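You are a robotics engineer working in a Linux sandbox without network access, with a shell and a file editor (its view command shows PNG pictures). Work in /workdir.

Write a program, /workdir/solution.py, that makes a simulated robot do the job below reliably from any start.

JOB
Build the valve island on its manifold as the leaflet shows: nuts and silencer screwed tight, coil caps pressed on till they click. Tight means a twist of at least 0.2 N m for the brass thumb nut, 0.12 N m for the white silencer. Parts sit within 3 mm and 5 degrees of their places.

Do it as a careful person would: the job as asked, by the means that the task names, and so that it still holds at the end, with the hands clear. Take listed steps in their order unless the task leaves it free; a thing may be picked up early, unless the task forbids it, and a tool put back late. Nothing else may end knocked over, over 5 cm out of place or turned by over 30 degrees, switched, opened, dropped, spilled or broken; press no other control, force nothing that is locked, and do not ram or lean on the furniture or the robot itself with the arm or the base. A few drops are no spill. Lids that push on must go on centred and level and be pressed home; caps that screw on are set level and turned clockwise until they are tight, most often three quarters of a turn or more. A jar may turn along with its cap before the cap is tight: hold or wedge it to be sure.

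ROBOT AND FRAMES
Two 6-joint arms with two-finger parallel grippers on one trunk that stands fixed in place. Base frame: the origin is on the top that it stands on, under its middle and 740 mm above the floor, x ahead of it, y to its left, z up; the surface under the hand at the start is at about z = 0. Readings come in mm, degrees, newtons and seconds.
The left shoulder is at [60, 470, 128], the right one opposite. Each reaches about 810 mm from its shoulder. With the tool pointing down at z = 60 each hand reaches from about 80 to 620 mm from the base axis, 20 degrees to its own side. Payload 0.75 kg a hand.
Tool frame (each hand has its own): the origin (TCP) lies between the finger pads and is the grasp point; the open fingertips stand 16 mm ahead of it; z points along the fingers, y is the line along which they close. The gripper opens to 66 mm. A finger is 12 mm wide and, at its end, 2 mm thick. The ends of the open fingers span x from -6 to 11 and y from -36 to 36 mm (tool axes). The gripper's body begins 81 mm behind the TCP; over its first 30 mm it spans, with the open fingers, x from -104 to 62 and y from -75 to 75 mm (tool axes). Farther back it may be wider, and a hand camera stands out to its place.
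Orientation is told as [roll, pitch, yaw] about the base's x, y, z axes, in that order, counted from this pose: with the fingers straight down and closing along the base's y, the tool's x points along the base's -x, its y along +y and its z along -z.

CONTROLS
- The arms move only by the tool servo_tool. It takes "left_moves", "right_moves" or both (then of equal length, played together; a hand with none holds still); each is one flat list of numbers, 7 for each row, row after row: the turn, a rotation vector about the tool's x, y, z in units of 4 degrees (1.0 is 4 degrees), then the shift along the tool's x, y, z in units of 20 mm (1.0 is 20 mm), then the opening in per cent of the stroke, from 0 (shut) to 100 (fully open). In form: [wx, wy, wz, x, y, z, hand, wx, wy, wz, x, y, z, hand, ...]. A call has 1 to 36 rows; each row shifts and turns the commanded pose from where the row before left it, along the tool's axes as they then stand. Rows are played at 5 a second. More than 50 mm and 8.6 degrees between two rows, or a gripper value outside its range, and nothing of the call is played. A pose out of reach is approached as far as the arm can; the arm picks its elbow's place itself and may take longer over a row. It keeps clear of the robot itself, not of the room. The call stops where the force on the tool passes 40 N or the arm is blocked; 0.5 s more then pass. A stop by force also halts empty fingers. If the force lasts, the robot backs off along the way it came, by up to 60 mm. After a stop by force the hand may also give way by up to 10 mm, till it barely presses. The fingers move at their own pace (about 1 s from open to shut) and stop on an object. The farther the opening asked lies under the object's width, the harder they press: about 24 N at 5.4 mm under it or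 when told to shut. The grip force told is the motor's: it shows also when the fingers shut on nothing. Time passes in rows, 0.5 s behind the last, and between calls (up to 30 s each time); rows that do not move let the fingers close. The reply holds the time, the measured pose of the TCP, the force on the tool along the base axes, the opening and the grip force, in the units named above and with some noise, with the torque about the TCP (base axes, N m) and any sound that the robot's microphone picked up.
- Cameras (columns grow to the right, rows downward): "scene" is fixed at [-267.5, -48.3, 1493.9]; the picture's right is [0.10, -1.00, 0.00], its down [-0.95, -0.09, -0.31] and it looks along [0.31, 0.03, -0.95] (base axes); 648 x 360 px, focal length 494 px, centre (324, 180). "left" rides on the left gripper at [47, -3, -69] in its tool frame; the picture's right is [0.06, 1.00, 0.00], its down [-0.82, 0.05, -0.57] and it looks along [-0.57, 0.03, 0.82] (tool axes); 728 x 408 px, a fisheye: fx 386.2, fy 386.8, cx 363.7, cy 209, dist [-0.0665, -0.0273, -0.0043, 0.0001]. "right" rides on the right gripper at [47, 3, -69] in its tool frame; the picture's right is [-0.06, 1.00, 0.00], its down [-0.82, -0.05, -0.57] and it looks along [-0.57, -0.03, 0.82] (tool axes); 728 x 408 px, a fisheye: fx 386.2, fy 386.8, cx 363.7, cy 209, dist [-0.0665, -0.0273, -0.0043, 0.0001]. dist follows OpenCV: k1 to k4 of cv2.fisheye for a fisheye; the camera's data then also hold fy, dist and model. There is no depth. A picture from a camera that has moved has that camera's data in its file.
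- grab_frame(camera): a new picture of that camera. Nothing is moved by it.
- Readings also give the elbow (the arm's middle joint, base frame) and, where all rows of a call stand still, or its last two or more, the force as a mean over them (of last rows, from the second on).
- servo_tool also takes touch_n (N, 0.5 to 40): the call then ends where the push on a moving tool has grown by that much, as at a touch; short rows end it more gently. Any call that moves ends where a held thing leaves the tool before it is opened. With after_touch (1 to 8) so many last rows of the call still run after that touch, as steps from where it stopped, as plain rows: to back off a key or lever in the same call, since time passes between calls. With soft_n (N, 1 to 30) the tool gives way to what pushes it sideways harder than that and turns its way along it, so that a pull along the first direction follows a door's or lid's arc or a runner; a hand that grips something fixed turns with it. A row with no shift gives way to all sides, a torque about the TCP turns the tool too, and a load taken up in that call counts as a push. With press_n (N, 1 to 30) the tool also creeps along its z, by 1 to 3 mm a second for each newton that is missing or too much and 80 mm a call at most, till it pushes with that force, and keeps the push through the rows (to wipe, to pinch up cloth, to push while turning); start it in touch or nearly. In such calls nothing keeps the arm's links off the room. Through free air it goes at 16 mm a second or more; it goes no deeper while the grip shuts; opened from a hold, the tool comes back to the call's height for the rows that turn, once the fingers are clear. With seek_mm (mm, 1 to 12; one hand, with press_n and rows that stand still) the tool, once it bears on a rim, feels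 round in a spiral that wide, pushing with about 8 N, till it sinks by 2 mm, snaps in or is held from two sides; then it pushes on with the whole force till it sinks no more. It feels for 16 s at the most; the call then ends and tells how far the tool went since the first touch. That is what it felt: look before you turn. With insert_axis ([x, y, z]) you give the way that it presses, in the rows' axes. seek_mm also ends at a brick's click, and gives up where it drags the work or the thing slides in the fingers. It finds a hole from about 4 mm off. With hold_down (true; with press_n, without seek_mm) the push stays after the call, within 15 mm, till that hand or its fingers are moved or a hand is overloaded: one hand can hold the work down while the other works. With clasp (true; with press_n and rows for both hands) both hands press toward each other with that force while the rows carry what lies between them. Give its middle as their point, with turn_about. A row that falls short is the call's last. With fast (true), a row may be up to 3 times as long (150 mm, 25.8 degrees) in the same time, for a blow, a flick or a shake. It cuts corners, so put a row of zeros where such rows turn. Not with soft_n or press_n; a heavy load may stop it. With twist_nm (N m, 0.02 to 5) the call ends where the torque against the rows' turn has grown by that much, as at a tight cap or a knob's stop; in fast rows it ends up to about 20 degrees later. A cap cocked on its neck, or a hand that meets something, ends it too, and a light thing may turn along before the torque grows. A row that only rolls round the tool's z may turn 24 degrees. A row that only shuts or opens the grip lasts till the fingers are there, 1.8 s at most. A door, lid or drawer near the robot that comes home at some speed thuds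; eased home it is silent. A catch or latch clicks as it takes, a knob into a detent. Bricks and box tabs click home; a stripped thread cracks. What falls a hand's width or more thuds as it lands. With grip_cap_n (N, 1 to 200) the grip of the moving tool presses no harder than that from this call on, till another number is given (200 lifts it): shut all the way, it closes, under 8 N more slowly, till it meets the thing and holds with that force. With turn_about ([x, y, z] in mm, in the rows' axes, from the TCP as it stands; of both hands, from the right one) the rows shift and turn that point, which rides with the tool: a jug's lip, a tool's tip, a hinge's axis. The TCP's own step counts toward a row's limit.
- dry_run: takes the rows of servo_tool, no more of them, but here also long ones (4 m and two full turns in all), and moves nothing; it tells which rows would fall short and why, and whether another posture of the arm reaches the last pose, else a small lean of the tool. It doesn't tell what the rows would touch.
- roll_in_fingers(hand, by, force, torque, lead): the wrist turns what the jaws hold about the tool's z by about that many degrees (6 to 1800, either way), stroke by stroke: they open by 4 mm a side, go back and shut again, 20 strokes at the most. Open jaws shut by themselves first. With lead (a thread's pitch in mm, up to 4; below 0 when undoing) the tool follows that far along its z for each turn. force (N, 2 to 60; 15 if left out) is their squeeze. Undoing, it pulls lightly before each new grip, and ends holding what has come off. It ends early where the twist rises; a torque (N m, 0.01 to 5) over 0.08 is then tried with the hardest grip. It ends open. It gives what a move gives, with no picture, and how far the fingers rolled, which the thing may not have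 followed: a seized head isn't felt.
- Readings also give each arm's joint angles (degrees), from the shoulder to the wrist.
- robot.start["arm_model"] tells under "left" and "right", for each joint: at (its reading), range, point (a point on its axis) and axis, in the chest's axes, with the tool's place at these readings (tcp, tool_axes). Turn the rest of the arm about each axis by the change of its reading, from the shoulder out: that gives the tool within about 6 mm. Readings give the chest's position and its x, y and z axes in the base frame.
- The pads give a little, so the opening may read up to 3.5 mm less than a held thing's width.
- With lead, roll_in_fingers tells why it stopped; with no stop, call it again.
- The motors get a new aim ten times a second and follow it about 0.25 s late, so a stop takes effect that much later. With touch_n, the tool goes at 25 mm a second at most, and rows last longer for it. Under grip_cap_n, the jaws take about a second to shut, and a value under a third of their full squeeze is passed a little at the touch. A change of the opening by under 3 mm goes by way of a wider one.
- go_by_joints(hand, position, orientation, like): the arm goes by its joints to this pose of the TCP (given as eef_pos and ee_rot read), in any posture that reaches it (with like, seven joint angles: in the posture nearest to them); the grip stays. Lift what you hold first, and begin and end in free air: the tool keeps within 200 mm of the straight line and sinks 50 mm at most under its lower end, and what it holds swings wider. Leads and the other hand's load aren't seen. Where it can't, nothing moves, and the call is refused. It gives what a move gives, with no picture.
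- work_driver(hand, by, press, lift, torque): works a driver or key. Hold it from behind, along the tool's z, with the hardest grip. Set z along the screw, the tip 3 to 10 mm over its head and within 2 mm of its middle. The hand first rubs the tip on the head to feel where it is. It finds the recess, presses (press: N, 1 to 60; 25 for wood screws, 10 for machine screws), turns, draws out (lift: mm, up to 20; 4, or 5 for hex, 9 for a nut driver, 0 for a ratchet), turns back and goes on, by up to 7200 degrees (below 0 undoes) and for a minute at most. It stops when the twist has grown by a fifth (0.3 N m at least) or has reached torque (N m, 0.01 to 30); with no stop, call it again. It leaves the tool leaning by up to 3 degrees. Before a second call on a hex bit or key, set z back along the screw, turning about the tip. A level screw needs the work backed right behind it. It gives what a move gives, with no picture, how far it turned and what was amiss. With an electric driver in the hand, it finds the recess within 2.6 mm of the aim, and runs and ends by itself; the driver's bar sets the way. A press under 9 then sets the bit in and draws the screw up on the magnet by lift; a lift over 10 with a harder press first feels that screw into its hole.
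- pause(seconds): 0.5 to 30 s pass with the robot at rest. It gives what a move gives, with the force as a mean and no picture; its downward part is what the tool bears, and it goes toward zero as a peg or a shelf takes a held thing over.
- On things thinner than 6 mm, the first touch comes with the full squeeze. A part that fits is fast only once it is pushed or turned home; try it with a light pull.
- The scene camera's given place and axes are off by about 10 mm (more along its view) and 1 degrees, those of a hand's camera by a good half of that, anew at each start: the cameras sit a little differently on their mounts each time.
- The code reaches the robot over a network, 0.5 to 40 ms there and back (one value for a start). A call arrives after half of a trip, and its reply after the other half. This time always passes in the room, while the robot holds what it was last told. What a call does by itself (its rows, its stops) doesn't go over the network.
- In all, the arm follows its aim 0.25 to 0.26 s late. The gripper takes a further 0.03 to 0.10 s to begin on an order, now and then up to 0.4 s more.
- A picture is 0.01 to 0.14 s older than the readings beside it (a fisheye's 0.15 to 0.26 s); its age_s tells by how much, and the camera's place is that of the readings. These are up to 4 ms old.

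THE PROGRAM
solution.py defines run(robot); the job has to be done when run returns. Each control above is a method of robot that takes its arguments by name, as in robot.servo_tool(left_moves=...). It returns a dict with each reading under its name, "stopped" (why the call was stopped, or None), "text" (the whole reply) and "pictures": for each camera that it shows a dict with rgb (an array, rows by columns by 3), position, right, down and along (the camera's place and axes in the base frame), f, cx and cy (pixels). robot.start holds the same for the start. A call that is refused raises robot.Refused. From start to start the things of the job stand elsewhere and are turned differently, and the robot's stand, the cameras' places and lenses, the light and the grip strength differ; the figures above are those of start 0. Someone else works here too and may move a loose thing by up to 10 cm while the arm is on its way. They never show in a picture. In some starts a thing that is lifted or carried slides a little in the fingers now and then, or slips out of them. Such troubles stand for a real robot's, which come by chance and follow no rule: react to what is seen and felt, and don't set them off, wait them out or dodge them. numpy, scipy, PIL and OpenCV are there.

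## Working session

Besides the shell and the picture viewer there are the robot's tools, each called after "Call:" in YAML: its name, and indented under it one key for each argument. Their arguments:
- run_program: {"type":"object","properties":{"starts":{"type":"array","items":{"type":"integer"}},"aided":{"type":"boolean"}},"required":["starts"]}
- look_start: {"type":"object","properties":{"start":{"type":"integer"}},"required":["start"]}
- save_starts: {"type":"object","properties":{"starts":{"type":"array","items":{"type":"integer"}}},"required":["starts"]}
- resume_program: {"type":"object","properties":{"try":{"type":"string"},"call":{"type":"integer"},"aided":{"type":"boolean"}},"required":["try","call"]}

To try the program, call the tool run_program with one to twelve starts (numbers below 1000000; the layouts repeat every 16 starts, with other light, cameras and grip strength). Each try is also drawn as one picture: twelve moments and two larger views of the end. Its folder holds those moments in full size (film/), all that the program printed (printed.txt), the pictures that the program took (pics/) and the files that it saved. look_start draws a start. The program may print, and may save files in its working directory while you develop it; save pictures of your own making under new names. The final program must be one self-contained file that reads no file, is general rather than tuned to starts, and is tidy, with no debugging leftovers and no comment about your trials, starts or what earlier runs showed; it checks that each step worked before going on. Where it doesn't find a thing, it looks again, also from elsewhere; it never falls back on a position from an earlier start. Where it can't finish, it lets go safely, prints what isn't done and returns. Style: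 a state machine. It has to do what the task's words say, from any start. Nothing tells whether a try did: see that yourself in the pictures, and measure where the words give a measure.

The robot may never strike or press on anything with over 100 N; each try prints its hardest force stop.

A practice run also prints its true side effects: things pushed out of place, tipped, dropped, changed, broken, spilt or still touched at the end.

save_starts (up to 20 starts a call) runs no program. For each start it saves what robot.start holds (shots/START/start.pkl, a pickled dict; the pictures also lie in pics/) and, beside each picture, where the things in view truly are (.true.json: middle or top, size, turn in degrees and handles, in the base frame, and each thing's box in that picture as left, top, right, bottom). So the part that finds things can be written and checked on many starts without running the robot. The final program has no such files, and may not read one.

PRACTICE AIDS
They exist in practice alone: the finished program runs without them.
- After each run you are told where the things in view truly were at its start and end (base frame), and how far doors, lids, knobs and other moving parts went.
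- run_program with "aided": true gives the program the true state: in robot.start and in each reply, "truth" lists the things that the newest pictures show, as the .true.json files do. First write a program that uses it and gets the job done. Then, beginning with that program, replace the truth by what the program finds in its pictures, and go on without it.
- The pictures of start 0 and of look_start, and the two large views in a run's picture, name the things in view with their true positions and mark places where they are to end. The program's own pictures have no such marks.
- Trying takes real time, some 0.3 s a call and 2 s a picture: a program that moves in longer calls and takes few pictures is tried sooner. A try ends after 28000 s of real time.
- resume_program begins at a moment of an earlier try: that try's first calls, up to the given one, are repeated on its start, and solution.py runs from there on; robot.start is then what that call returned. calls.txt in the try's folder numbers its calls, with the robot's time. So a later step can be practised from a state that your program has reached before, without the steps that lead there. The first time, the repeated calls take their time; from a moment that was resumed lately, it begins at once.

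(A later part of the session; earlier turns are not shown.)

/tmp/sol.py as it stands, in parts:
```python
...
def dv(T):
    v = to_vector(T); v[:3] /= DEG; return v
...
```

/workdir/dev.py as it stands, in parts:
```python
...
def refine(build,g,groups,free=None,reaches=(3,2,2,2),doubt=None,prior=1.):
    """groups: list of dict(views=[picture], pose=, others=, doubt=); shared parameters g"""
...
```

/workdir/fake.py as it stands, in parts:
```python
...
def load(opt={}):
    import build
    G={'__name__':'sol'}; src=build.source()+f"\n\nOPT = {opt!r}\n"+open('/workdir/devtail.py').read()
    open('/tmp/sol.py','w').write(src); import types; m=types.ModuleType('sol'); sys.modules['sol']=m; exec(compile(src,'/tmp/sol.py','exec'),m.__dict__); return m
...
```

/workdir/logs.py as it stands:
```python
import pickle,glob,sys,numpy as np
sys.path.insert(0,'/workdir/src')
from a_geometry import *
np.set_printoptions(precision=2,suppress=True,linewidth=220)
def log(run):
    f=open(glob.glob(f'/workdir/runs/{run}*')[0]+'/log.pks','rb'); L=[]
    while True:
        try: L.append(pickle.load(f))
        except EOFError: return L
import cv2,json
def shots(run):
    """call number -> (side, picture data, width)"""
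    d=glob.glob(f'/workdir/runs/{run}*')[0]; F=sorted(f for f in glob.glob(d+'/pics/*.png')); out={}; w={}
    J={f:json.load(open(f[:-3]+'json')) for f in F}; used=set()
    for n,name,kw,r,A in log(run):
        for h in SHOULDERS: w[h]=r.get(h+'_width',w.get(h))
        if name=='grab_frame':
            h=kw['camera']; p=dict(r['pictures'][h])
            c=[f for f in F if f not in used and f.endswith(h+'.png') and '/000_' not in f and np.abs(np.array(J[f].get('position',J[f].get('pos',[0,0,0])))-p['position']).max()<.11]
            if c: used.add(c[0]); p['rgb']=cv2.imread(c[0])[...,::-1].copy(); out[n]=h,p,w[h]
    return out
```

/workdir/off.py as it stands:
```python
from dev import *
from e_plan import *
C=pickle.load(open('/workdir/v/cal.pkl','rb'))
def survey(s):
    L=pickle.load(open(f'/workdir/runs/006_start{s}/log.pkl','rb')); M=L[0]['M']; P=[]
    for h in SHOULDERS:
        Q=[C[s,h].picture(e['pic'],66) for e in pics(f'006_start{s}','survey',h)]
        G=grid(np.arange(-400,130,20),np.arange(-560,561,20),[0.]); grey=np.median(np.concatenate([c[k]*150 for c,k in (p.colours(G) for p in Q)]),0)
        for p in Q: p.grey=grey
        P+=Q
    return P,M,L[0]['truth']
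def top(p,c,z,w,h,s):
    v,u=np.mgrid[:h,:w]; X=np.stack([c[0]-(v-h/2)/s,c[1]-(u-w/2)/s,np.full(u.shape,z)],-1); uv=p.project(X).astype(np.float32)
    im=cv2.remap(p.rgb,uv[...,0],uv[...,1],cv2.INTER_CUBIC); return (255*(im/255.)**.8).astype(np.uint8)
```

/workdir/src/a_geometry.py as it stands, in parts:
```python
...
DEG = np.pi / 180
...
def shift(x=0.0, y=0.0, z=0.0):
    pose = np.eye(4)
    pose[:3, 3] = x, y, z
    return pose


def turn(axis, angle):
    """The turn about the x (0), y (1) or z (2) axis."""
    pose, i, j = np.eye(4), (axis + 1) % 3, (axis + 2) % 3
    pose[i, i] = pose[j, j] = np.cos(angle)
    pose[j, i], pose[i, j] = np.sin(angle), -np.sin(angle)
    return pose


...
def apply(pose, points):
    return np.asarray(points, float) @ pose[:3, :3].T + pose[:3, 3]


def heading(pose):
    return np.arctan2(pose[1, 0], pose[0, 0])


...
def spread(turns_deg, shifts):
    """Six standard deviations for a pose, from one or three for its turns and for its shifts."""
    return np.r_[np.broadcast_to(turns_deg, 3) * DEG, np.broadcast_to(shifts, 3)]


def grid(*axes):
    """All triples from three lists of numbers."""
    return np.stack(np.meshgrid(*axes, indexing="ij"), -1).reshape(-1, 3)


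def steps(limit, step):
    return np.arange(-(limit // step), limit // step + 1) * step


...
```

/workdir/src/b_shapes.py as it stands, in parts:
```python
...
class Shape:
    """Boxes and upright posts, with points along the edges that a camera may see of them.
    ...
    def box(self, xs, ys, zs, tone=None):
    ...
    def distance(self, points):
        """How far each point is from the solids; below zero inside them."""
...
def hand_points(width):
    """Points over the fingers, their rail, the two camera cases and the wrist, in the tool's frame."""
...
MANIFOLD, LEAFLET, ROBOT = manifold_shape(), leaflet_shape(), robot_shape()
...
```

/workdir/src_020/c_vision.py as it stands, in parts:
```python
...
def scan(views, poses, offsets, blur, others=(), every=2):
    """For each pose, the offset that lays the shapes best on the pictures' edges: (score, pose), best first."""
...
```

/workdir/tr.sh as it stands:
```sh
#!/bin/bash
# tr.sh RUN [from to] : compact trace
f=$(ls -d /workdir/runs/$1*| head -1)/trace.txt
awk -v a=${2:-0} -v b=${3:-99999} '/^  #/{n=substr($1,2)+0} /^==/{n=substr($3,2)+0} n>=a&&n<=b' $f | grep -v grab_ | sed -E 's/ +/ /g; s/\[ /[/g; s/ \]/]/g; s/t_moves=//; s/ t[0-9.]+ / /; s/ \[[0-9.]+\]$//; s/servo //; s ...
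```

View /workdir/v/a.png

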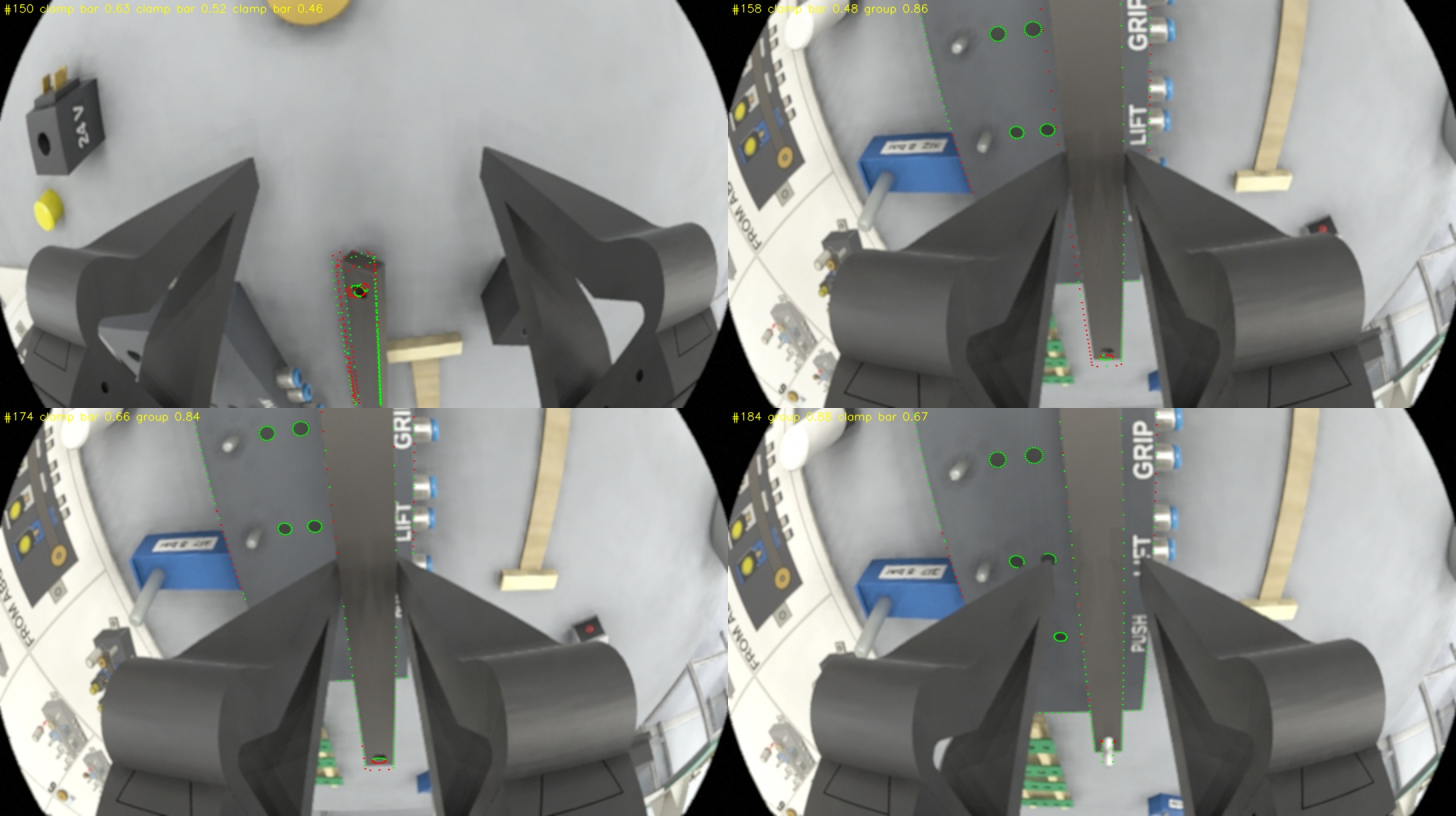

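```bash
cd /workdir && for d in runs/01[4-9]* runs/02*; do [ -f $d/trace.txt ] || continue; n=$(grep -c "p_cap_n=200" $d/trace.txt); echo "$d grips $n"; grep -B4 "the held thing left" $d/trace.txt | grep -v "^!!" | sed -E 's/ +/ /g' | cut -c1-150; done 2>/dev/null | head -90; tail -5 runs/020_start16/printed.txt; ls runs/020_start16
```

```text
runs/014_start1 grips 0
runs/014_start2 grips 0
runs/014_start5 grips 0
runs/014_start6 grips 0
runs/015_start1 grips 1
runs/016_start2 grips 1
runs/017_start1 grips 46
== screw @445 real 759 cpu 83 brass nut[-22. 120.] part [-21.84 120.31 71.54 0.06]
 #446 servo l t_moves=15 [-23.3 118.6 88.8] e[-1.2 -1.3 -0.2] w34.3 g0.1 F[1.8, -1.0, 1.6] T0.00 t829.6 [2.4]
 #447 servo l t_moves=3 [-23.4 118.7 88.5] e[-1.3 -1.2 -0.5] w34.3 g0.1 F[-0.5, -1.1, 2.9] T0.00 t830.8 [0.9]
 #448 servo l t_moves=3 p_cap_n=200.0 [-22.2 118.7 87.4] e[-0.1 -1.2 -1.6] w24.8 g23.4 F[-1.9, 2.8, 3.8] T-0.04 t832.1 [2.2]
 #449 servo l t_moves=13 [-42.8 120.8 85.1] e[-20.6 0.8 -3.9] w0.0 g18.2 F[-0.4, 0.2, 0.7] T0.00 t834.0 ['stopped in row 7 (left hand): the held thing
 #450 go_by l [-42.6 120.9 85.2] e[0.1 0.1 0.1] w0.0 g17.9 F[0.2, -0.3, -0.5] T-0.03 t834.7 [0.6]
--
== screw @556 real 984 cpu 90 brass nut[ -22. -120.] part [ -21.2 -119.83 69.07 -179.67]
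 #557 servo r t_moves=16 [ -20. -120.1 89.9] e[ 2. -0.1 0.9] w33.5 g0.0 F[0.3, 0.4, 1.7] T-0.03 t1043.7 ['stops so far: 3, the hardest at 50 N'] [2.1]
 #558 servo r t_moves=8 [ -20. -120.9 88.2] e[ 2. -0.9 -0.8] w33.5 g0.1 F[1.8, 1.9, 0.8] T-0.01 t1045.9 ['stops so far: 3, the hardest at 50 N'] [1.1]
 #559 servo r t_moves=3 p_cap_n=200.0 [ -21.2 -119.4 88. ] e[ 0.8 0.6 -1. ] w24.8 g23.4 F[-0.5, 0.3, 0.5] T-0.03 t1047.2 ['stops so far: 3, the hardes
 #560 servo r t_moves=13 [ -34. -133.4 88.7] e[-12. -13.4 -0.3] w0.1 g18.0 F[-1.5, -1.4, -0.4] T-0.01 t1049.5 ['stops so far: 3, the hardest at 50 N',
 #561 go_by r [ -33.7 -134.3 89. ] e[ 0.3 -0.9 0.3] w0.1 g18.4 F[-1.1, -0.7, -1.3] T-0.02 t1050.2 ['stops so far: 3, the hardest at 50 N'] [1.0]
--
== screw @564 real 999 cpu 90 brass nut[ -22. -120.] part [ -21.2 -119.83 69.07 -179.67]
 #565 servo r t_moves=16 [ -20.1 -121.1 91.3] e[ 1.9 -1.1 2.3] w34.2 g0.0 F[1.4, -0.7, 2.3] T-0.04 t1057.6 ['stops so far: 3, the hardest at 50 N'] [2
 #566 servo r t_moves=10 [ -20.1 -120.6 89.1] e[ 1.9 -0.6 0.1] w34.2 g0.0 F[-1.0, 0.8, 2.2] T-0.03 t1060.2 ['stops so far: 3, the hardest at 50 N'] [1
 #567 servo r t_moves=3 p_cap_n=200.0 [ -20.9 -119.2 88.9] e[ 1. 0.9 -0.1] w24.8 g23.2 F[-0.7, 0.0, 3.1] T-0.03 t1061.5 ['stops so far: 3, the hardest
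 #568 servo r t_moves=13 [ -23.8 -137.5 88.9] e[ -1.8 -17.5 -0.1] w0.0 g18.1 F[-2.3, -1.7, -0.8] T-0.03 t1063.5 ['stops so far: 3, the hardest at 50 N
 #569 go_by r [ -23.5 -138.4 89.8] e[ 0.3 -0.9 0.9] w0.0 g17.9 F[-1.8, -1.5, -1.6] T0.00 t1064.2 ['stops so far: 3, the hardest at 50 N'] [0.6]
--
== screw @572 real 1011 cpu 90 brass nut[ -22. -120.] part [ -21.2 -119.83 69.07 -179.67]
 #573 servo r t_moves=16 [ -19.6 -120.2 91. ] e[ 2.3 -0.2 2. ] w33.9 g0.0 F[0.5, 0.4, 2.5] T-0.05 t1071.8 ['stops so far: 3, the hardest at 50 N'] [2.
 #574 servo r t_moves=8 [ -19.9 -120.5 89.5] e[ 2.1 -0.5 0.5] w33.9 g0.1 F[-0.1, 0.5, 2.1] T-0.04 t1073.9 ['stops so far: 3, the hardest at 50 N'] [1.
 #575 servo r t_moves=3 p_cap_n=200.0 [ -20.6 -119. 89.4] e[1.3 1.1 0.4] w24.6 g23.3 F[0.3, 1.8, 3.8] T-0.03 t1075.3 ['stops so far: 3, the hardest at
 #576 servo r t_moves=13 [ -24.6 -137.3 89.2] e[ -2.7 -17.3 0.2] w0.0 g18.5 F[-2.0, -3.0, -0.5] T-0.01 t1077.2 ['stops so far: 3, the hardest at 50 N'
 #577 go_by r [ -24.4 -138.2 89.4] e[ 0.2 -0.9 0.2] w0.0 g18.0 F[-0.7, 0.0, -1.1] T-0.02 t1078.0 ['stops so far: 3, the hardest at 50 N'] [0.5]
--
== screw @580 real 1025 cpu 91 brass nut[ -22. -120.] part [ -21.2 -119.83 69.07 -179.67]
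 #581 servo r t_moves=16 [ -19.9 -121.2 90.7] e[ 2.1 -1.2 1.7] w34.0 g0.0 F[0.9, 0.2, 3.3] T-0.02 t1085.5 ['stops so far: 3, the hardest at 50 N'] [1.
 #582 servo r t_moves=8 [ -20.3 -121.6 88.6] e[ 1.7 -1.6 -0.4] w34.0 g0.0 F[-2.1, -1.4, 1.3] T-0.03 t1087.6 ['stops so far: 3, the hardest at 50 N'] [
 #583 servo r t_moves=3 p_cap_n=200.0 [ -21.7 -119.3 88.6] e[ 0.3 0.7 -0.4] w24.2 g22.4 F[0.8, 1.0, 2.6] T-0.04 t1089.0 ['stops so far: 3, the hardest
 #584 servo r t_moves=13 [ -27.4 -137.4 88.6] e[ -5.4 -17.4 -0.4] w0.2 g18.8 F[-2.1, -1.4, -0.2] T-0.05 t1091.0 ['stops so far: 3, the hardest at 50 N
 #585 go_by r [ -27.2 -137.7 88.7] e[ 0.2 -0.3 0.1] w0.2 g18.5 F[0.0, -0.3, -1.2] T-0.05 t1091.8 ['stops so far: 3, the hardest at 50 N'] [1.0]
--
 #602 servo r t_moves=9 [ -22.5 -119.3 101.8] e[-0.4 0.7 -0.5] w41.0 g0.0 F[2.0, -0.5, 3.1] T-0.04 t1120.7 ['stops so far: 3, the hardest at 50 N'] [1
 landed [ -22.11 -120.08 102.28] [0.24 0.11 0.06 0.86 0. 0.52] sag [-0.24 0.81 0.68 0.15 -0.17 -0.14]
 #603 servo r t_moves=5 [ -23. -119.5 86.3] e[-0.9 0.6 0. ] w41.0 g0.0 F[0.2, 0.3, 3.0] T0.02 t1122.3 ['stops so far: 3, the hardest at 50 N'] [0.8]
 #604 servo r t_moves=4 p_cap_n=200 [ -22.3 -119.2 86.5] e[0.7 0.3 0.2] w24.8 g23.3 F[3.5, 2.2, -0.1] T0.01 t1123.6 ['stops so far: 3, the hardest at 
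 #605 servo r t_moves=6 [ -23.1 -119.4 112.3] e[-0. 0.1 1. ] w0.1 g14.0 F[0.2, 0.2, -0.1] T-0.04 t1125.7 ['stops so far: 3, the hardest at 50 N', 'sto
 #606 go_by r [ -23.5 -120. 112.3] e[-0.5 -0.6 -0.1] w0.1 g13.6 F[-0.7, -2.0, -0.8] T-0.00 t1126.4 ['stops so far: 3, the hardest at 50 N'] [0.4]
runs/017_start2 grips 7
runs/017_start5 grips 33
 #412 servo r t_moves=13 [ -23.1 -117.5 83.3] e[-1.1 2.5 -5.7] w24.0 g33.3 F[1.9, 1.7, 0.9] T0.08 t778.8 [7.0]
 #413 servo r t_moves=3 [ -23.5 -118.2 83.4] e[-1.5 1.8 -5.6] w34.2 g0.0 F[-1.5, -1.9, -0.2] T0.06 t780.1 [3.0]
 #414 servo r t_moves=13 [ -21.4 -119.1 83.3] e[ 0.6 0.9 -5.7] w34.2 g0.0 F[-0.6, -2.1, -0.6] T0.01 t783.2 [5.5]
 #415 servo r t_moves=3 p_cap_n=200.0 [ -21.5 -119.4 83.3] e[ 0.5 0.6 -5.7] w24.8 g32.9 F[-2.0, -2.8, 0.0] T-0.02 t784.6 [1.5]
 #416 servo r t_moves=13 [ -37.5 -107.6 83.3] e[-15.5 12.4 -5.7] w0.0 g24.6 F[2.2, 1.0, 1.0] T0.03 t787.7 ['stopped in row 13 (right hand): the held t
 #417 go_by r [ -37. -107. 85.8] e[0.5 0.6 2.5] w0.0 g24.4 F[-3.5, -4.8, -1.7] T-0.02 t788.5 [0.5]
--
== screw @428 real 781 cpu 74 brass nut[ -22. -120.] part [ -21.49 -119.72 71.7 -0.28]
 #429 servo r t_moves=15 [ -19.2 -118.7 89.2] e[2.9 1.2 0.2] w34.0 g0.1 F[1.3, 1.8, 2.6] T0.03 t810.9 ['stops so far: 1, the hardest at 48 N'] [2.3]
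 #430 servo r t_moves=9 [ -19.4 -119.4 87.2] e[ 2.7 0.5 -1.8] w34.0 g0.1 F[-0.7, -0.5, 0.4] T-0.03 t813.2 ['stops so far: 1, the hardest at 48 N'] [1.
 #431 servo r t_moves=3 p_cap_n=200.0 [ -19.6 -119. 87.1] e[ 2.5 0.9 -1.9] w24.9 g32.9 F[-0.6, -1.2, 1.8] T0.01 t814.6 ['stops so far: 1, the hardest 
 #432 servo r t_moves=13 [ -16. -139.9 83.9] e[ 6. -20. -5.1] w0.0 g26.1 F[1.4, 2.1, 0.9] T-0.01 t816.5 ['stops so far: 1, the hardest at 48 N', 'stop
 #433 go_by r [ -15.3 -138.8 85.7] e[0.7 1.1 1.8] w0.0 g25.8 F[0.7, 0.2, 0.1] T-0.02 t817.2 ['stops so far: 1, the hardest at 48 N'] [1.0]
runs/017_start6 grips 36
runs/020_start16 grips 38
 #625 servo r t_moves=7 [ 119.5 -140.1 28.2] e[-0.6 -0.2 0.1] w42.6 g0.0 F[1.1, 0.6, 2.9] T0.00 t1152.1 [1.0]
 #626 servo r t_moves=4 p_cap_n=200 [ 119.9 -140. 27.9] e[ 0.3 0. -0.3] w25.1 g25.2 F[2.9, 3.8, 0.3] T-0.00 t1153.5 [1.0]
 #627 servo r t_moves=6 [ 118.1 -141.1 52.2] e[-1.4 -1. -1. ] w25.1 g24.8 F[-0.5, -0.1, -4.7] T0.04 t1155.2 [1.7]
== mount @627 real 1262 cpu 113 coil[17. 72.] part [ 119.68 -135.85 -0.89 -84.02]
 #628 servo r t_moves=16 [ 53.9 2.4 113.4] e[ 32.8 -69.6 -29.4] w0.1 g19.6 F[5.9, 8.3, 0.7] T-0.02 t1158.2 ['stopped in row 12 (right hand): the held 
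 #629 go_by r [ 54.1 2.2 113.5] e[ 0.2 -0.2 0.2] w0.1 g19.0 F[4.0, 6.0, 1.6] T0.01 t1159.0 [0.6]
runs/020_start18 grips 47
 #356 servo l t_moves=5 [-137.9 16.5 25.2] e[-0.3 0.4 -0.3] w32.0 g0.0 F[-0.3, -1.1, 2.3] T-0.05 t600.4 [1.2]
 #357 servo l t_moves=4 p_cap_n=200 [-138. 16.8 25.2] e[-0.1 0.3 -0. ] w15.7 g33.2 F[0.7, -1.4, -0.2] T-0.02 t601.7 [1.5]
 #358 servo l t_moves=6 [-138.2 16.6 51.7] e[-0.2 0.1 1.5] w0.0 g25.7 F[1.0, -1.8, -3.2] T0.05 t603.5 [1.9]
== mount @358 real 709 cpu 87 clamp bar[-22. 0.] part [-137.65 17.27 7.87 92.35]
 #359 servo l t_moves=10 [-138. 17.2 51.9] e[-116.1 17.6 -62.4] w0.0 g25.6 F[-2.0, 4.7, -1.0] T0.04 t604.4 ['stopped in row 1 (left hand): the held th
 #360 go_by l [-137.6 17. 52.1] e[ 0.5 -0.2 0.2] w0.0 g25.7 F[0.6, -0.3, -0.4] T-0.02 t605.1 [0.6]
runs/020_start19 grips 72
runs/020_start21 grips 45
runs/020_start22 grips 38
runs/020_start23 grips 43
 #662 servo r t_moves=7 [ 197.4 -182.9 24.8] e[-1. -1. -1.8] w41.3 g0.0 F[2.2, 2.3, 2.4] T-0.02 t1373.0 [1.1]
 #663 servo r t_moves=4 p_cap_n=200 [ 196.8 -183.9 24.1] e[-0.6 -1. -0.7] w25.0 g21.8 F[-1.6, -1.9, 0.0] T0.03 t1374.3 [1.1]
 #664 servo r t_moves=6 [ 197.3 -183.9 45.5] e[-0.1 -1. -4.2] w25.0 g22.4 F[3.0, 2.0, -3.6] T-0.02 t1376.1 [1.5]
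== put_down @664 real 1446 cpu 167 coil[17. 72.] part [ 201.71 -184.11 -2.46 -33.24]
 #665 servo r t_moves=34 [-166.2 -9.4 51.9] e[-0.2 -1.4 0.4] w0.0 g16.8 F[-0.8, -0.2, 0.0] T-0.05 t1384.3 ['stopped in row 34 (right hand): the held t
 #666 go_by r [-166.2 -10. 52.1] e[ 0. -0.5 0.2] w0.0 g16.2 F[0.7, 0.8, 0.2] T-0.02 t1385.1 [0.7]
runs/021_start20 grips 1
runs/021_start25 grips 1
Trouble: the left arm has no free way
Trouble: the left arm has no free way
Trouble: the left arm has no free way
Not done: coil, coil cap, coil cap, coil cap, coil cap
real 2472 cpu 365 calls 1061
calls.txt
dbg
film
film.png
log.pks
pics
printed.txt
solution.py
st
trace.txt
```

```bash
cd /workdir && W=200 ./tr.sh 021_start38 183 246 | grep -E "^==|dry_r|p_cap" | head -40; ./tr.sh 021_start38 0 101 | grep found; cat t20.py t14.py
```

```text
== choose @183 coil[17. 72.] part 
 #184 dry_r r 12 ['every row is in reach']
== approach @184 coil[17. 72.] part [3.86 -219.57 -1.05 -18.95]
== pick @189 coil[17. 72.] part [3.22 -219.75 -0.55 -18.62]
 #194 r 4 p_cap_n=200 [7.2 -221.7 27.6] e[-0.2 -0.5 -0.2] w25.4 g22.8 F[-1.6, -0.7, 0.6] T-0.01
== put_down @195 coil[17. 72.] part [3.22 -219.75 -0.55 -18.62]
== choose @201 coil[17. 72.] part [-187.36 -55.8 0. -0.02]
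 #202 dry_r l 12 ['left hand would fall short: row 7, 8, 9, 10, 11, 12 (row 7: the arm would meet the other arm; short by 23.0 mm and 0.0 degrees; no clear posture reaches the last pose from here; it 
 #203 dry_r l 12 ['left hand would fall short: row 7, 8, 9, 10, 11, 12 (row 7: the arm would meet the other arm; short by 62.0 mm and 19.0 degrees; no clear posture reaches the last pose from here; it
 #204 dry_r l 12 ['left hand would fall short: row 7, 8, 9, 10, 11, 12 (row 7: the arm would meet the other arm; short by 43.0 mm and 2.0 degrees; no clear posture reaches the last pose from here; it 
 #205 dry_r l 12 ['left hand would fall short: row 8, 9, 10, 11, 12 (row 8: the arm would meet the other arm; short by 67.0 mm and 2.0 degrees; no clear posture reaches the last pose from here)']
 #206 dry_r l 12 ['left hand would fall short: row 7, 8, 9, 10, 11, 12 (row 7: the arm would meet the other arm; short by 18.0 mm and 6.0 degrees; no clear posture reaches the last pose from here)']
 #207 dry_r l 12 ['left hand would fall short: row 6, 7, 8, 9, 10, 11, 12 (row 6: the arm would meet the other arm; short by 17.0 mm and 5.0 degrees; no clear posture reaches the last pose from here; 
 #208 dry_r r 12 ['every row is in reach']
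== approach @208 coil[17. 72.] part [-187.36 -55.8 0. -0.02]
== pick @211 coil[17. 72.] part [-186.99 -55.87 -1.05 0.34]
 #216 r 4 p_cap_n=200 [-182.7 -56.2 25.8] e[0.1 -0.3 -1.2] w25.2 g23.5 F[0.5, 3.2, 0.3] T-0.01
== put_down @217 coil[17. 72.] part [-186.99 -55.87 -1.05 0.34]
== choose @223 coil[17. 72.] part [-185.52 -55.57 0. 0.18]
 #224 dry_r l 12 ['left hand would fall short: row 7, 8, 9, 10, 11, 12 (row 7: the arm would meet the other arm; short by 22.0 mm and 0.0 degrees; no clear posture reaches the last pose from here; it 
 #225 dry_r l 12 ['left hand would fall short: row 7, 8, 9, 10, 11, 12 (row 7: the arm would meet the other arm; short by 57.0 mm and 17.0 degrees; no clear posture reaches the last pose from here; it
 #226 dry_r l 12 ['left hand would fall short: row 7, 8, 9, 10, 11, 12 (row 7: the arm would meet the other arm; short by 40.0 mm and 2.0 degrees; no clear posture reaches the last pose from here; it 
 #227 dry_r l 12 ['left hand would fall short: row 8, 9, 10, 11, 12 (row 8: the arm would meet the other arm; short by 65.0 mm and 2.0 degrees; no clear posture reaches the last pose from here)']
 #228 dry_r l 12 ['left hand would fall short: row 7, 8, 9, 10, 11, 12 (row 7: the arm would meet the other arm; short by 12.0 mm and 4.0 degrees; no clear posture reaches the last pose from here)']
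 #229 dry_r l 12 ['left hand would fall short: row 6, 7, 8, 9, 10, 11, 12 (row 6: the arm would meet the other arm; short by 15.0 mm and 5.0 degrees; no clear posture reaches the last pose from here; 
 #230 dry_r r 12 ['every row is in reach']
== approach @230 coil[17. 72.] part [-185.52 -55.57 0. 0.18]
== pick @233 coil[17. 72.] part [-185.14 -55.22 -1.05 0.67]
 #238 r 4 p_cap_n=200 [-181.3 -54.3 28.] e[-0.4 0.5 -0.1] w25.1 g22.6 F[-0.1, -1.2, -0.4] T0.04
== put_down @239 coil[17. 72.] part [-185.14 -55.22 -1.05 0.67]
== choose @245 coil[17. 72.] part [-186.74 -54.93 0. -0.09]
 #246 dry_r l 12 ['left hand would fall short: row 7, 8, 9, 10, 11, 12 (row 7: the arm would meet the other arm; short by 23.0 mm and 0.0 degrees; no clear posture reaches the last pose from here; it 
 found seal plate [58. 338. 15. 0.] [58. 387. 15. -0.] [59. 226. 15. 0.] [58. 282. 15. -0.] 1.6s
 found blue valve [-41. 248. 0. -165.] [-131. 308. -1. 146.] 1.6s
 found coil cap [-128. -152. -0. -0.] [-130. -365. -2. -0.] [22. -403. -1. -0.] [79. 22. 1. 0.] 1.5s
 found brass nut [-216. -162. -1. -0.] [62. -117. -0. -0.] 1.9s
 found clamp bar [-134. 19. 9. 90.] 4.5s
 found coil [4. -220. -1. -19.] [-57. -321. -0. 95.] [-248. -412. -0. 179.] [71. -251. -2. 76.] 7.1s
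 found silencer [-160. -245. 1. -0.] 1.4s
 found silver valve [95. 128. 2. 72.] [-104. 396. 3. 81.] 2.6s
# offline planning test on the survey pictures of starts 0..11
import os,sys,time,pickle
import off, fake
from fake import *
def make(s):
    m=load(); os.makedirs(f'/tmp/f{s}',exist_ok=True); os.chdir(f'/tmp/f{s}')
    st=pickle.load(open(f"/workdir/shots/{s}/start.pkl",'rb')); f=Fake(m,st); r=m.Rec(f); m.REC[:]=[r]; job=m.Job(r)
    for a in job.arms:
        o=off.C[s,a.side]; a.calibration.seen_mount=o.seen_mount; a.calibration.adopt(o.values); a.aim_known=True
    P,M,truth=off.survey(s)
    job.fixed=[(m.ROBOT,job.arms[0].calibration.base),(m.MANIFOLD,np.eye(4)),(m.LEAFLET,m.find_leaflet(P)[0])]
    cache=f'/workdir/v/parts{s}.pkl'
    if not os.path.exists(cache):
        for p in P: job.bare.add(p)
        for least in (.55,.42):
            for kind in filter(job.missing,m.KINDS): job.parts+=m.find_parts(P,kind,job.missing(kind),job.things(),least)
        pickle.dump(([(p.kind.name,p.pose) for p in job.parts],job.bare.bare),open(cache,'wb'))
    L,job.bare.bare=pickle.load(open(cache,'rb')); job.parts=[m.Part(next(k for k in m.KINDS if k.name==n),T) for n,T in L]
    job.calibrated=True; job.rounds=1
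    f.held=lambda: job.part.kind.width if job.part and job.arm.opening==0 else 0
    class Pic:
        def __init__(s,a): s.pose=a.pose@a.calibration.mount
    m.Arm.look=lambda a:Pic(a); m.Arm.twist=property(lambda a:.4); m.Arm.sounds=property(lambda a:'snap',lambda a,v:None); m.BareTable.add=lambda *a:None
    m.fit=lambda views,pose,*a,**k:m.Fit(pose,np.eye(6),.9,100); m.scan=lambda views,poses,*a,**k:[(1,p) for p in poses]*2
    m.examine=m.identify=lambda p,kind,pose,*a,**k:m.Fit(pose,np.eye(6),.9,100)
    def admits(a,pose,opening):
        return m.clearance(m.apply(pose,m.hand_points(50)),[(m.ROBOT,a.calibration.base)])>8
    m.Arm.admits=admits
    def skip(job):
        m.LOG('!! SKIP',job.steps[0][0].name); k,seat=job.steps.pop(0); job.effort=0
        c=[p for p in job.parts if p.kind is k and not p.mounted]
        if c: job.parts.remove(c[0])
        job.parts.append(m.Part(k,seat,True)); job.grip=None; return job.choose
    m.Job.survey=m.Job.recover=skip
    for a in job.arms: job.use(a); job.travel(job.view_pose(a,m.PARK))
    return m,job
if __name__=='__main__':
  for s in map(int,sys.argv[1:]):
    m,job=make(s); t=time.time(); n=len(job.parts); m.print=lambda *a:None
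    job.run(job.choose); out=''
    for l in open('trace.txt'):
        if l.startswith(('== mo','== pu','== se')): out+={'mo':'M','pu':'r','se':'S'}[l[3:5]]
        if l.startswith('!!'): out+='<'+l[3:60].strip()+'>'
    print(s,n,out,'sim',round(m.REC[0].r.t),'cpu',round(time.time()-t),flush=True)
from logs import *
import re,collections
from b_shapes import *
D=[]; why=collections.Counter()
for s in (1,2):
    for side,az,z,yaw,pitch,W,r in pickle.load(open(f'runs/018_start{s}/dry.pkl','rb')):
        m=re.search(r'row (\d+): ([^;]*); short by ([\d.]+) mm and ([\d.]+)',r['text'])
        why[m[2] if m else r['text'][:30]]+=1
        if m and int(m[1])>7 and 'body' in m[2]:
            k=int(m[1])-1; T=W[k].copy(); T[:2,3]+=float(m[3])*np.array([np.cos(az),np.sin(az)])
            D.append((az,z,yaw,pitch,T,joints_for('right',T),float(m[3])))
if __name__=='__main__':
    print(why,len(D))
    R=[]
    for az,z,yaw,pitch,T,q,sh in D:
        r=np.hypot(*(T[:2,3]-(60,-470))); w=apply(T,(0,0,-HAND))-(60,-470,0); rel=(yaw-az+np.pi)%(2*np.pi)-np.pi
        R.append((pitch/DEG,z,rel/DEG,r,np.hypot(*w[:2]),w[2],*q[1:5]/DEG,sh))
    R=np.array(sorted(R))
    for row in R[R[:,0]==0][::2]: print(row.round())
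```

```bash
cd /workdir && cat > t25.py <<'E'
from logs import *
from b_shapes import *
D=pickle.load(open('runs/021_start1/dry.pkl','rb'))
H=hand_points(66)
for mast in (1,0):
    R=[]
    for m,az,z,yaw,pitch,T in D:
        if m!=mast: continue
        c=np.array([0,0] if mast else [60,-470]); P=apply(T,H); d=ROBOT.distance(P); i=d.argmin()
        R.append((z,pitch/DEG,((yaw-az+np.pi)%(2*np.pi)-np.pi)/DEG,az/DEG,np.hypot(*(T[:2,3]-c)),d[i],*H[i],P[i,2]))
    R=np.array(sorted(R)); print(mast,len(R),'clearance pct',np.percentile(R[:,5],[0,10,25,50,75,90,100]).round())
    for z in np.unique(R[:,0]): print(z,np.percentile(R[R[:,0]==z,5],[0,25,50,75,100]).round(),'r',np.percentile(R[R[:,0]==z,4],[0,25,50,75,100]).round())
    for r in R[R[:,0]==25]: print(r.round())
E
python3 t25.py; grep -h "would fall short" runs/020_start22/trace.txt | sed -E 's/.*\(row [0-9]+: //; s/;.*//' | sort | uniq -c;  grep -h "out of reach" runs/020_start22/trace.txt | cut -c1-420 | head -5
```

```text
1 164 clearance pct [-21. -19. -15.  -4.   1.   6.  16.]
25.0 [-21.  -4.   0.   5.  12.] r [ 70.  84.  96. 106. 128.]
45.0 [-16.  -1.   1.   3.  11.] r [ 62.  82.  93. 101. 148.]
70.0 [-20.  -7.  -4.  -1.  16.] r [ 45.  65.  79. 101. 131.]
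100.0 [-21. -14. -11.  -5.  -0.] r [ 35.  55.  68.  77. 179.]
140.0 [-21. -19. -16. -13.   9.] r [ 38.  47.  64.  74. 126.]
190.0 [-21. -20. -18. -17.   6.] r [ 35.  41.  52.  58. 137.]
[  25.  -30. -146.  -68.   77.    5. -112.  -22.  -90.  159.]
[  25.  -30. -116.  -47.   95.   12.  -12.  -48.  -14.   43.]
[  25.  -30. -107.  -91.  102.    8.  -12.  -48.  -14.   43.]
[  25.  -30.  -10.  -94.  128.  -21.   23.  -38. -203.  190.]
[ 25. -30. 128.   5.  86.  12. -12.  48. -14.  43.]
[ 25. -30. 142. -39.  78.   9.  -1.  35.  16.  12.]
[ 25. -30. 149. -99.  78.   3.  -1.  35.  16.  12.]
[  25.  -15. -178.  -57.   86.  -12. -112.    7.  -90.  141.]
[  25.  -15.  -23.  -94.   93.  -11.   23.  -38. -220.  232.]
[ 25. -15.  58. -51. 110.  -4.  22.  77. -79.  96.]
[ 25. -15.  83.   9. 104.   1.   7.  77. -79.  99.]
[ 25. -15. 110. -54. 102.   7. -22.  77. -79. 107.]
[ 25. -15. 117.  17.  96.  10. -16.  52. -23.  51.]
[  25.  -15.  156.  -23.   70.   -4. -112.   22. -138.  187.]
[  25.    0. -171.  -50.  124.   -0. -112.   -7. -138.  163.]
[  25.    0. -136.  -82.   93.    9.  -28.  -61.  -56.   81.]
[ 25.   0. -81.  -4. 102.   4.   7. -77. -79. 104.]
[ 25.   0. -68. -64. 106.   4.  22. -77. -79. 104.]
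[ 25.   0. -66.  18. 100.   4.  22. -77. -79. 104.]
[ 25.   0. -59. -97. 106.  -0.  28. -61. -56.  81.]
[ 25.   0. -50. -13.  97.   7.  28. -61. -56.  81.]
[ 25.   0. -13. -91.  78.  -4.  60. -11. -71.  96.]
[ 25.   0. -11. -55.  79.  -4.  60. -11. -71.  96.]
[ 25.   0. -11.  -3.  71.  -4.  60. -11. -71.  96.]
[ 25.   0.  -2. -94.  85.  -4.  60. -11. -71.  96.]
[ 25.   0.   5. -64.  81.  -4.  60. -11. -71.  96.]
[ 25.   0.  31. -55.  78.  -4.  60.  11. -71.  96.]
[ 25.   0.  37. -40.  85.   6.  60.  11. -71.  96.]
[ 25.   0.  72.   3. 103.   4.  22.  77. -79. 104.]
[  25.    0.  160.  -81.   91.    2.  -82.   22. -138.  163.]
[  25.    0.  170.  -42.  115.   -8. -112.   22.  -90.  115.]
[ 25.  15. -92. -58. 105.  -1.  -7. -77. -79.  99.]
[ 25.  15. 105.  -2. 106.  -1. -22.  77. -79.  96.]
[  25.   30. -127.  -14.  125.   -4.  -22.  -77.  -92.   93.]
[ 25.  30. 100.  -7. 106.   2.   7.  77. -79.  97.]
[ 25.  30. 147. -84. 119.  -7. -22.  77. -92.  93.]
0 95 clearance pct [-30. -21.  -6.   5.  10.  13.  25.]
25.0 [ 3.  8. 11. 13. 25.] r [146. 171. 177. 184. 260.]
45.0 [-23.  -4.   5.   9.  17.] r [121. 139. 157. 171. 189.]
70.0 [-10.   1.   7.  10.  15.] r [126. 151. 154. 159. 169.]
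100.0 [-12.  -1.   5.   9.  13.] r [107. 125. 138. 142. 147.]
140.0 [-30. -26. -23. -16.  -2.] r [ 46.  60.  65.  68. 117.]
190.0 [ 2.  5.  6.  7. 22.] r [37. 61. 78. 84. 86.]
[  25.  -30. -130.   41.  146.    8.  -23.  -61.  -44.   75.]
[ 25. -15. -35.  34. 178.   8.  22. -77. -79.  96.]
[  25.    0. -130.   11.  175.   12.  -28.  -61.  -56.   81.]
[  25.    0. -103.   32.  178.   12.  -22.  -77.  -79.  104.]
[ 25.   0. -56. -21. 182.  15.  22. -77. -79. 104.]
[ 25.   0. -52.  24. 176.  11.  28. -61. -56.  81.]
[ 25.   0.  34.  66. 154.   3.  28.  61. -56.  81.]
[ 25.   0.  40. -33. 171.  14.  28.  61. -56.  81.]
[ 25.   0. 128.  69. 171.   7. -28.  61. -56.  81.]
[ 25.  15.  59. 107. 171.  14.  28.  61. -56.  86.]
[ 25.  15. 114. 122. 212.  25. -22.  77. -79.  96.]
[ 25.  30. -94.   9. 184.  10.   7. -77. -79.  97.]
[ 25.  30.  99.  -6. 186.   8.  -7.  77. -79.  90.]
[  25.   30.  158.    9.  260.    7. -112.   22. -138.   89.]
      5 the arm would meet the robot's body
  #683 servo r t_moves=7 [-233.8 -406.    33.5] e[ 0.4 -0.1  4.3] w59.1 g0.1 F[-0.2, 0.1, 2.5] T0.04 t1343.2 ["right hand out of reach, approached as far as the arm can: row 6 (row 6: the arm would meet the robot's body; short by 3.0 mm and 0.0 degrees)"] [1.2]
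  #701 servo r t_moves=7 [-234.2 -404.7   33.8] e[0.2 1.  4.8] w59.1 g0.1 F[-0.3, 0.2, 2.9] T-0.00 t1376.1 ["right hand out of reach, approached as far as the arm can: row 6 (row 6: the arm would meet the robot's body; short by 3.0 mm and 0.0 degrees)"] [1.9]
  #706 servo r t_moves=10 [-345.  -376.9  109. ] e[35.6 -9.8  1. ] w66.0 g0.0 F[-0.3, 0.3, 2.4] T-0.01 t1384.1 ["right hand out of reach, approached as far as the arm can: row 7 (row 7: the arm would meet the robot's body; short by 22.0 mm and 6.0 degrees)"] [2.0]
  #733 servo r t_moves=7 [-234.3 -405.    34.5] e[0.1 0.6 5.1] w58.9 g0.0 F[-0.4, -0.2, 2.2] T0.02 t1432.7 ["right hand out of reach, approached as far as the arm can: row 6 (row 6: the arm would meet the robot's body; short by 4.0 mm and 0.0 degrees)"] [2.5]
  #748 servo r t_moves=6 [-233.9 -406.5   96.5] e[ 0.7 -0.4 32.5] w59.2 g0.0 F[0.4, 0.4, 2.2] T0.04 t1458.8 ["right hand out of reach, approached as far as the arm can: row 3 (row 3: the arm would meet the robot's body; short by 4.0 mm and 0.0 degrees)"] [1.6]
```

```bash
cd /workdir && W=210 ./tr.sh 020_start22 660 712 | grep -v "fit " | head -60; ls runs/020_start22/dbg | tail -22 | tr '\n' ' '
```

```text
 #660 l 8 [15.1 -22.9 128.5] e[-1.3 0.5 -4.] w25.0 g32.9 F[-4.1, 6.8, -1.7] T0.01
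 #661 l 9 [15.7 -24.4 130.4] e[-0.8 -1. -2.1] w25.0 g33.2 F[2.1, -4.4, 2.1] T-0.05
 #662 l 9 [16.3 -24.4 134.7] e[-0.1 -1. 2.2] w25.0 g33.0 F[1.1, -2.1, 1.9] T-0.00
 #663 l 9 [17.2 -23.5 133.6] e[0.8 -0.1 1.1] w25.0 g33.2 F[1.7, -2.6, 1.5] T0.00
 landed [16.5 -23.39 132.7] [0.04 0.12 -0.04 -0.93 -0.13 -0.67] sag [0.21 0.84 1.55 -0.1 -0.59 -0.14]
 #664 l 3 [17.8 -23.2 126.3] e[1.3 0.2 0.5] w25.0 g32.6 F[1.1, -2.9, 2.3] T-0.01
 #665 l 4 [17.7 -23.9 120.4] e[1.2 -0.5 2.9] w25.0 g33.3 F[0.2, 0.0, 2.4] T0.02
 #666 l 4 [17.7 -23.9 112.9] e[1.3 -0.5 3.4] w25.0 g33.1 F[0.8, -1.9, 2.9] T0.04
 #667 l 4 [17.6 -24.3 103.9] e[1.2 -0.9 2.4] w25.0 g33.0 F[-0.5, 2.2, 1.8] T-0.02
 #668 l 4 [17.6 -24.2 95.4] e[1.2 -0.7 1.9] w25.0 g32.6 F[0.5, -0.6, 2.9] T-0.07
 #669 l 3 [17.4 -24.2 89.9] e[0.9 -0.8 1.7] w25.0 g33.2 F[-2.1, 2.6, 0.9] T-0.02
 #670 l 1 [17.5 -24.4 91.3] e[0.1 -0.2 1.4] w25.0 g33.1 F[-4.7, 8.3, -3.2] T-0.03
 #671 l 3 [18.2 -25.2 93.4] e[0.8 -1. 3.5] w34.0 g0.1 F[-3.5, 5.8, -2.1] T0.00
 #672 l 6 [17.7 -25.7 118.6] e[0.3 -1.6 -0.3] w34.0 g0.0 F[0.5, -0.7, -3.8] T-0.03
== check @672 coil[17. -24.] part [18.37 -24.1 59.01 -0.01]
== choose @673 coil[17. -72.] part 
 #674 dry_r r 11 ['every row is in reach']
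== approach @674 coil[17. -72.] part [-247.52 -411.24 0.45 -179.79]
 #675 l 2 [17.7 -25.9 132.8] e[0.3 -1.7 1.9] w34.0 g0.0 F[-0.2, 0.0, -3.1] T-0.02
 #676 l 16 [-97.9 370.7 278.3] e[1.1 1.1 8.4] w66.4 g0.0 F[0.0, -0.8, -2.6] T0.01
 #677 r 2 [-98.4 -463.4 271.8] e[0.5 -1.8 -0.2] w66.4 g0.0 F[0.1, 0.0, -1.3] T0.02
 #678 r 13 [-221.8 -396.7 93.6] e[1.4 1.6 1.4] w66.4 g0.0 F[0.6, 2.2, 1.9] T0.00
== pick @679 coil[17. -72.] part [-248.32 -410.89 0.77 -179.9]
 #680 r 2 [-223.1 -398.2 107.4] e[0.2 0. 2.6] w66.4 g0.0 F[-0.5, 0.3, -3.4] T-0.01
 #681 r 6 [-234.4 -405.1 64.7] e[-0.2 0.9 0.5] w59.1 g0.0 F[0.0, 0.5, 2.4] T0.02
 #682 r 8 [-233.3 -405.9 51.9] e[0.8 0.1 0.7] w59.1 g0.0 F[0.5, 0.4, 2.7] T-0.01
 landed [-234.18 -405.94 51.22] [-0.02 -0.02 0.05 -0.55 -0.51 -0.85] sag [-0.04 0.91 0.47 0.04 -0.24 -0.11]
 #683 r 7 [-233.8 -406. 33.5] e[0.4 -0.1 4.3] w59.1 g0.1 F[-0.2, 0.1, 2.5] T0.04 ["right hand out of reach, approached as far as the arm can: row 6 (row 6: the arm would meet the robot's body; short by 3.0 mm a
 #684 go_by r [-233.4 -405.9 34.1] e[0.4 0.1 0.6] w59.1 g0.0 F[1.2, 1.5, -3.9] T-0.01
!! pick Trouble('the right arm fell short')
== recover @684 coil[17. -72.] part [-248.32 -410.89 0.77 -179.9]
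 #685 r 3 [-233.4 -406.1 34.3] e[0.4 -0.1 0.8] w65.9 g0.0 F[0.6, 0.4, -2.2] T0.01
 #686 r 8 [-233.9 -405.2 76.] e[-0. 0.7 2.5] w65.9 g0.1 F[0.6, 0.6, -4.4] T-0.03
== search @686 coil[17. -72.] part [-248.32 -410.89 0.77 -179.9]
 #687 r 5 [-235.1 -405.6 128.4] e[-1.2 0.3 3.3] w65.9 g0.1 F[-0.4, -0.5, -4.3] T-0.03
 #688 r 10 [-379.2 -367.7 109.3] e[1. -0.8 1.1] w65.9 g0.1 F[1.8, -2.3, -2.1] T-0.01
 #690 r 2 [-379.3 -367.6 109.4] e[0.9 -0.6 1.3] w65.9 g0.0 F[1.2, -1.7, -1.3] T-0.04
 #691 r 24 [-156.7 -515.1 112.] e[-0.6 -0.1 3.8] w65.9 g0.0 F[4.3, 1.7, 1.2] T-0.03
== choose @692 coil[17. -72.] part [-248.84 -410.76 0.46 -179.35]
 #693 dry_r r 11 ['every row is in reach']
== approach @693 coil[17. -72.] part [-248.84 -410.76 0.46 -179.35]
 #694 r 2 [-157.5 -515. 111.4] e[-1.4 -0.1 3.2] w65.9 g0.0 F[3.0, 1.0, 0.4] T-0.02
 #695 r 16 [-225.3 -396.8 90.] e[-0.6 0.8 -2.2] w65.9 g0.0 F[-0.3, 0.3, 2.3] T0.01
== pick @696 coil[17. -72.] part [-248.53 -410.71 0.59 -179.81]
 #697 r 2 [-226.3 -397.7 106.] e[-1.6 -0.1 1.5] w65.9 g0.0 F[-0.2, 0.4, -4.1] T-0.00
 #698 r 6 [-234.2 -404.5 63.] e[0.2 1.2 -1.1] w59.1 g0.0 F[0.8, -0.2, 1.8] T0.02
 #699 r 8 [-233.5 -406.7 51.8] e[0.8 -0.9 0.7] w59.1 g0.0 F[0.9, 0.2, 3.6] T-0.04
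 #700 r 9 [-233.8 -405.5 52.9] e[0.5 0.3 1.9] w59.1 g0.0 F[-0.7, 1.5, 3.0] T-0.02
 landed [-234.4 -405.74 51.05] [-0.39 -0.25 -0.06 -0.07 -0.17 -1.98] sag [0.18 0.69 0.29 -0.12 0.08 0.05]
 #701 r 7 [-234.2 -404.7 33.8] e[0.2 1. 4.8] w59.1 g0.1 F[-0.3, 0.2, 2.9] T-0.00 ["right hand out of reach, approached as far as the arm can: row 6 (row 6: the arm would meet the robot's body; short by 3.0 mm a
 #702 go_by r [-234.3 -404.4 33.7] e[-0.2 0.3 -0.1] w59.1 g0.0 F[0.9, 2.1, -1.3] T-0.01
!! pick Trouble('the right arm fell short')
== recover @702 coil[17. -72.] part [-248.53 -410.71 0.59 -179.81]
 #703 r 3 [-233.8 -404.1 34.] e[0.4 0.6 0.2] w66.0 g0.2 F[2.4, 3.1, -3.1] T0.02
 #704 r 8 [-233.9 -404.7 74.7] e[0.3 -0. 0.9] w66.0 g0.0 F[0.5, 1.2, -3.1] T0.01
== search @704 coil[17. -72.] part [-248.53 -410.71 0.59 -179.81]
 #705 r 5 [-234.3 -405.1 125.1] e[-0.2 -0.4 0.5] w66.0 g0.0 F[0.3, -0.3, -4.2] T0.00
 #706 r 10 [-345. -376.9 109.] e[35.6 -9.8 1.] w66.0 g0.0 F[-0.3, 0.3, 2.4] T-0.01 ["right hand out of reach, approached as far as the arm can: row 7 (row 7: the arm would meet the robot's body; short by 22.0 m
 #707 go_by r [-344.5 -376.5 109.6] e[0.5 0.3 0.6] w66.0 g0.0 F[-1.0, 1.9, 0.7] T0.01
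!! search Trouble('the right arm fell short')
0613.jpg 0627.jpg 0632.jpg 0641.jpg 0650.jpg 0659.jpg 0673.jpg 0679.jpg 0692.jpg 0696.jpg 0715.jpg 0725.jpg 0729.jpg 0742.jpg 0746.jpg 0757.jpg 0767.jpg 0771.jpg 0784.jpg 0859.jpg 0865.jpg 0869.jpg 
```

```bash
cd /workdir && cp -r src src_021 && cat > t26.py <<'E'
from off import *
def build(g):
    s=Shape(3).box((-g['sw'],g['sw']),(-79,79),(0,g['sh']),"yellow")
    for y in (-1,1): s.box((-g['l'],g['l']),(y*g['y']-g['w'],y*g['y']+g['w']),(0,8),"yellow")
    return s
g=dict(sw=8,sh=4,l=20,y=85,w=6); G=[]
for s in (1,3,4,9,11,0):
    P,M,T=survey(s); P=[p for p in P if np.linalg.norm(p.eye-(-124,0,0))<520]
    t=time.time(); r=scan([(p,build(g)) for p in P],[shift(x=-124)@turn(2,y*DEG) for y in steps(6,2)],grid(steps(30,2),steps(40,2),[0]),2,every=3)
    print(s,len(P),round(r[0][0],2),r[0][1][:3,3],heading(r[0][1])/DEG,round(time.time()-t,1))
    G.append(dict(views=P,pose=r[0][1],doubt=spread(1,3)))
g=refine(build,g,G)
for x in G: print(dv(x['pose']),x['support'])
E
timeout 250 python3 t26.py
```

```text
1 8 0.72 [-124.    0.    0.] 0.0 1.9
3 7 0.63 [-126.    0.    0.] 0.0 1.4
4 8 0.73 [-126.    0.    0.] 0.0 2.3
9 7 0.7 [-124.    0.    0.] 0.0 1.4
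11 7 0.64 [-124.    0.    0.] 0.0 1.5
0 7 0.6 [-124.    0.    0.] 0.0 1.6
{'sw': (7.5, 0.03), 'sh': (5.77, 0.32), 'l': (19.82, 0.06), 'y': (85.01, 0.05), 'w': (5.94, 0.05)} 0.795
[  -0.72    0.08    0.33 -124.76   -0.6     2.76] 0.8344131308519723
[   0.08   -0.      0.02 -125.41    0.34   -0.47] 0.7956458734251045
[  -0.08   -0.45   -0.   -125.39    0.06    0.3 ] 0.937422455888376
[   0.15   -0.08   -0.   -124.87   -0.21   -0.28] 0.8433258966834913
[  -0.61    0.2     0.04 -124.88   -0.76    0.84] 0.7377792217029026
[   0.3     0.03   -0.14 -124.13   -0.09   -0.43] 0.6227306155653919
```

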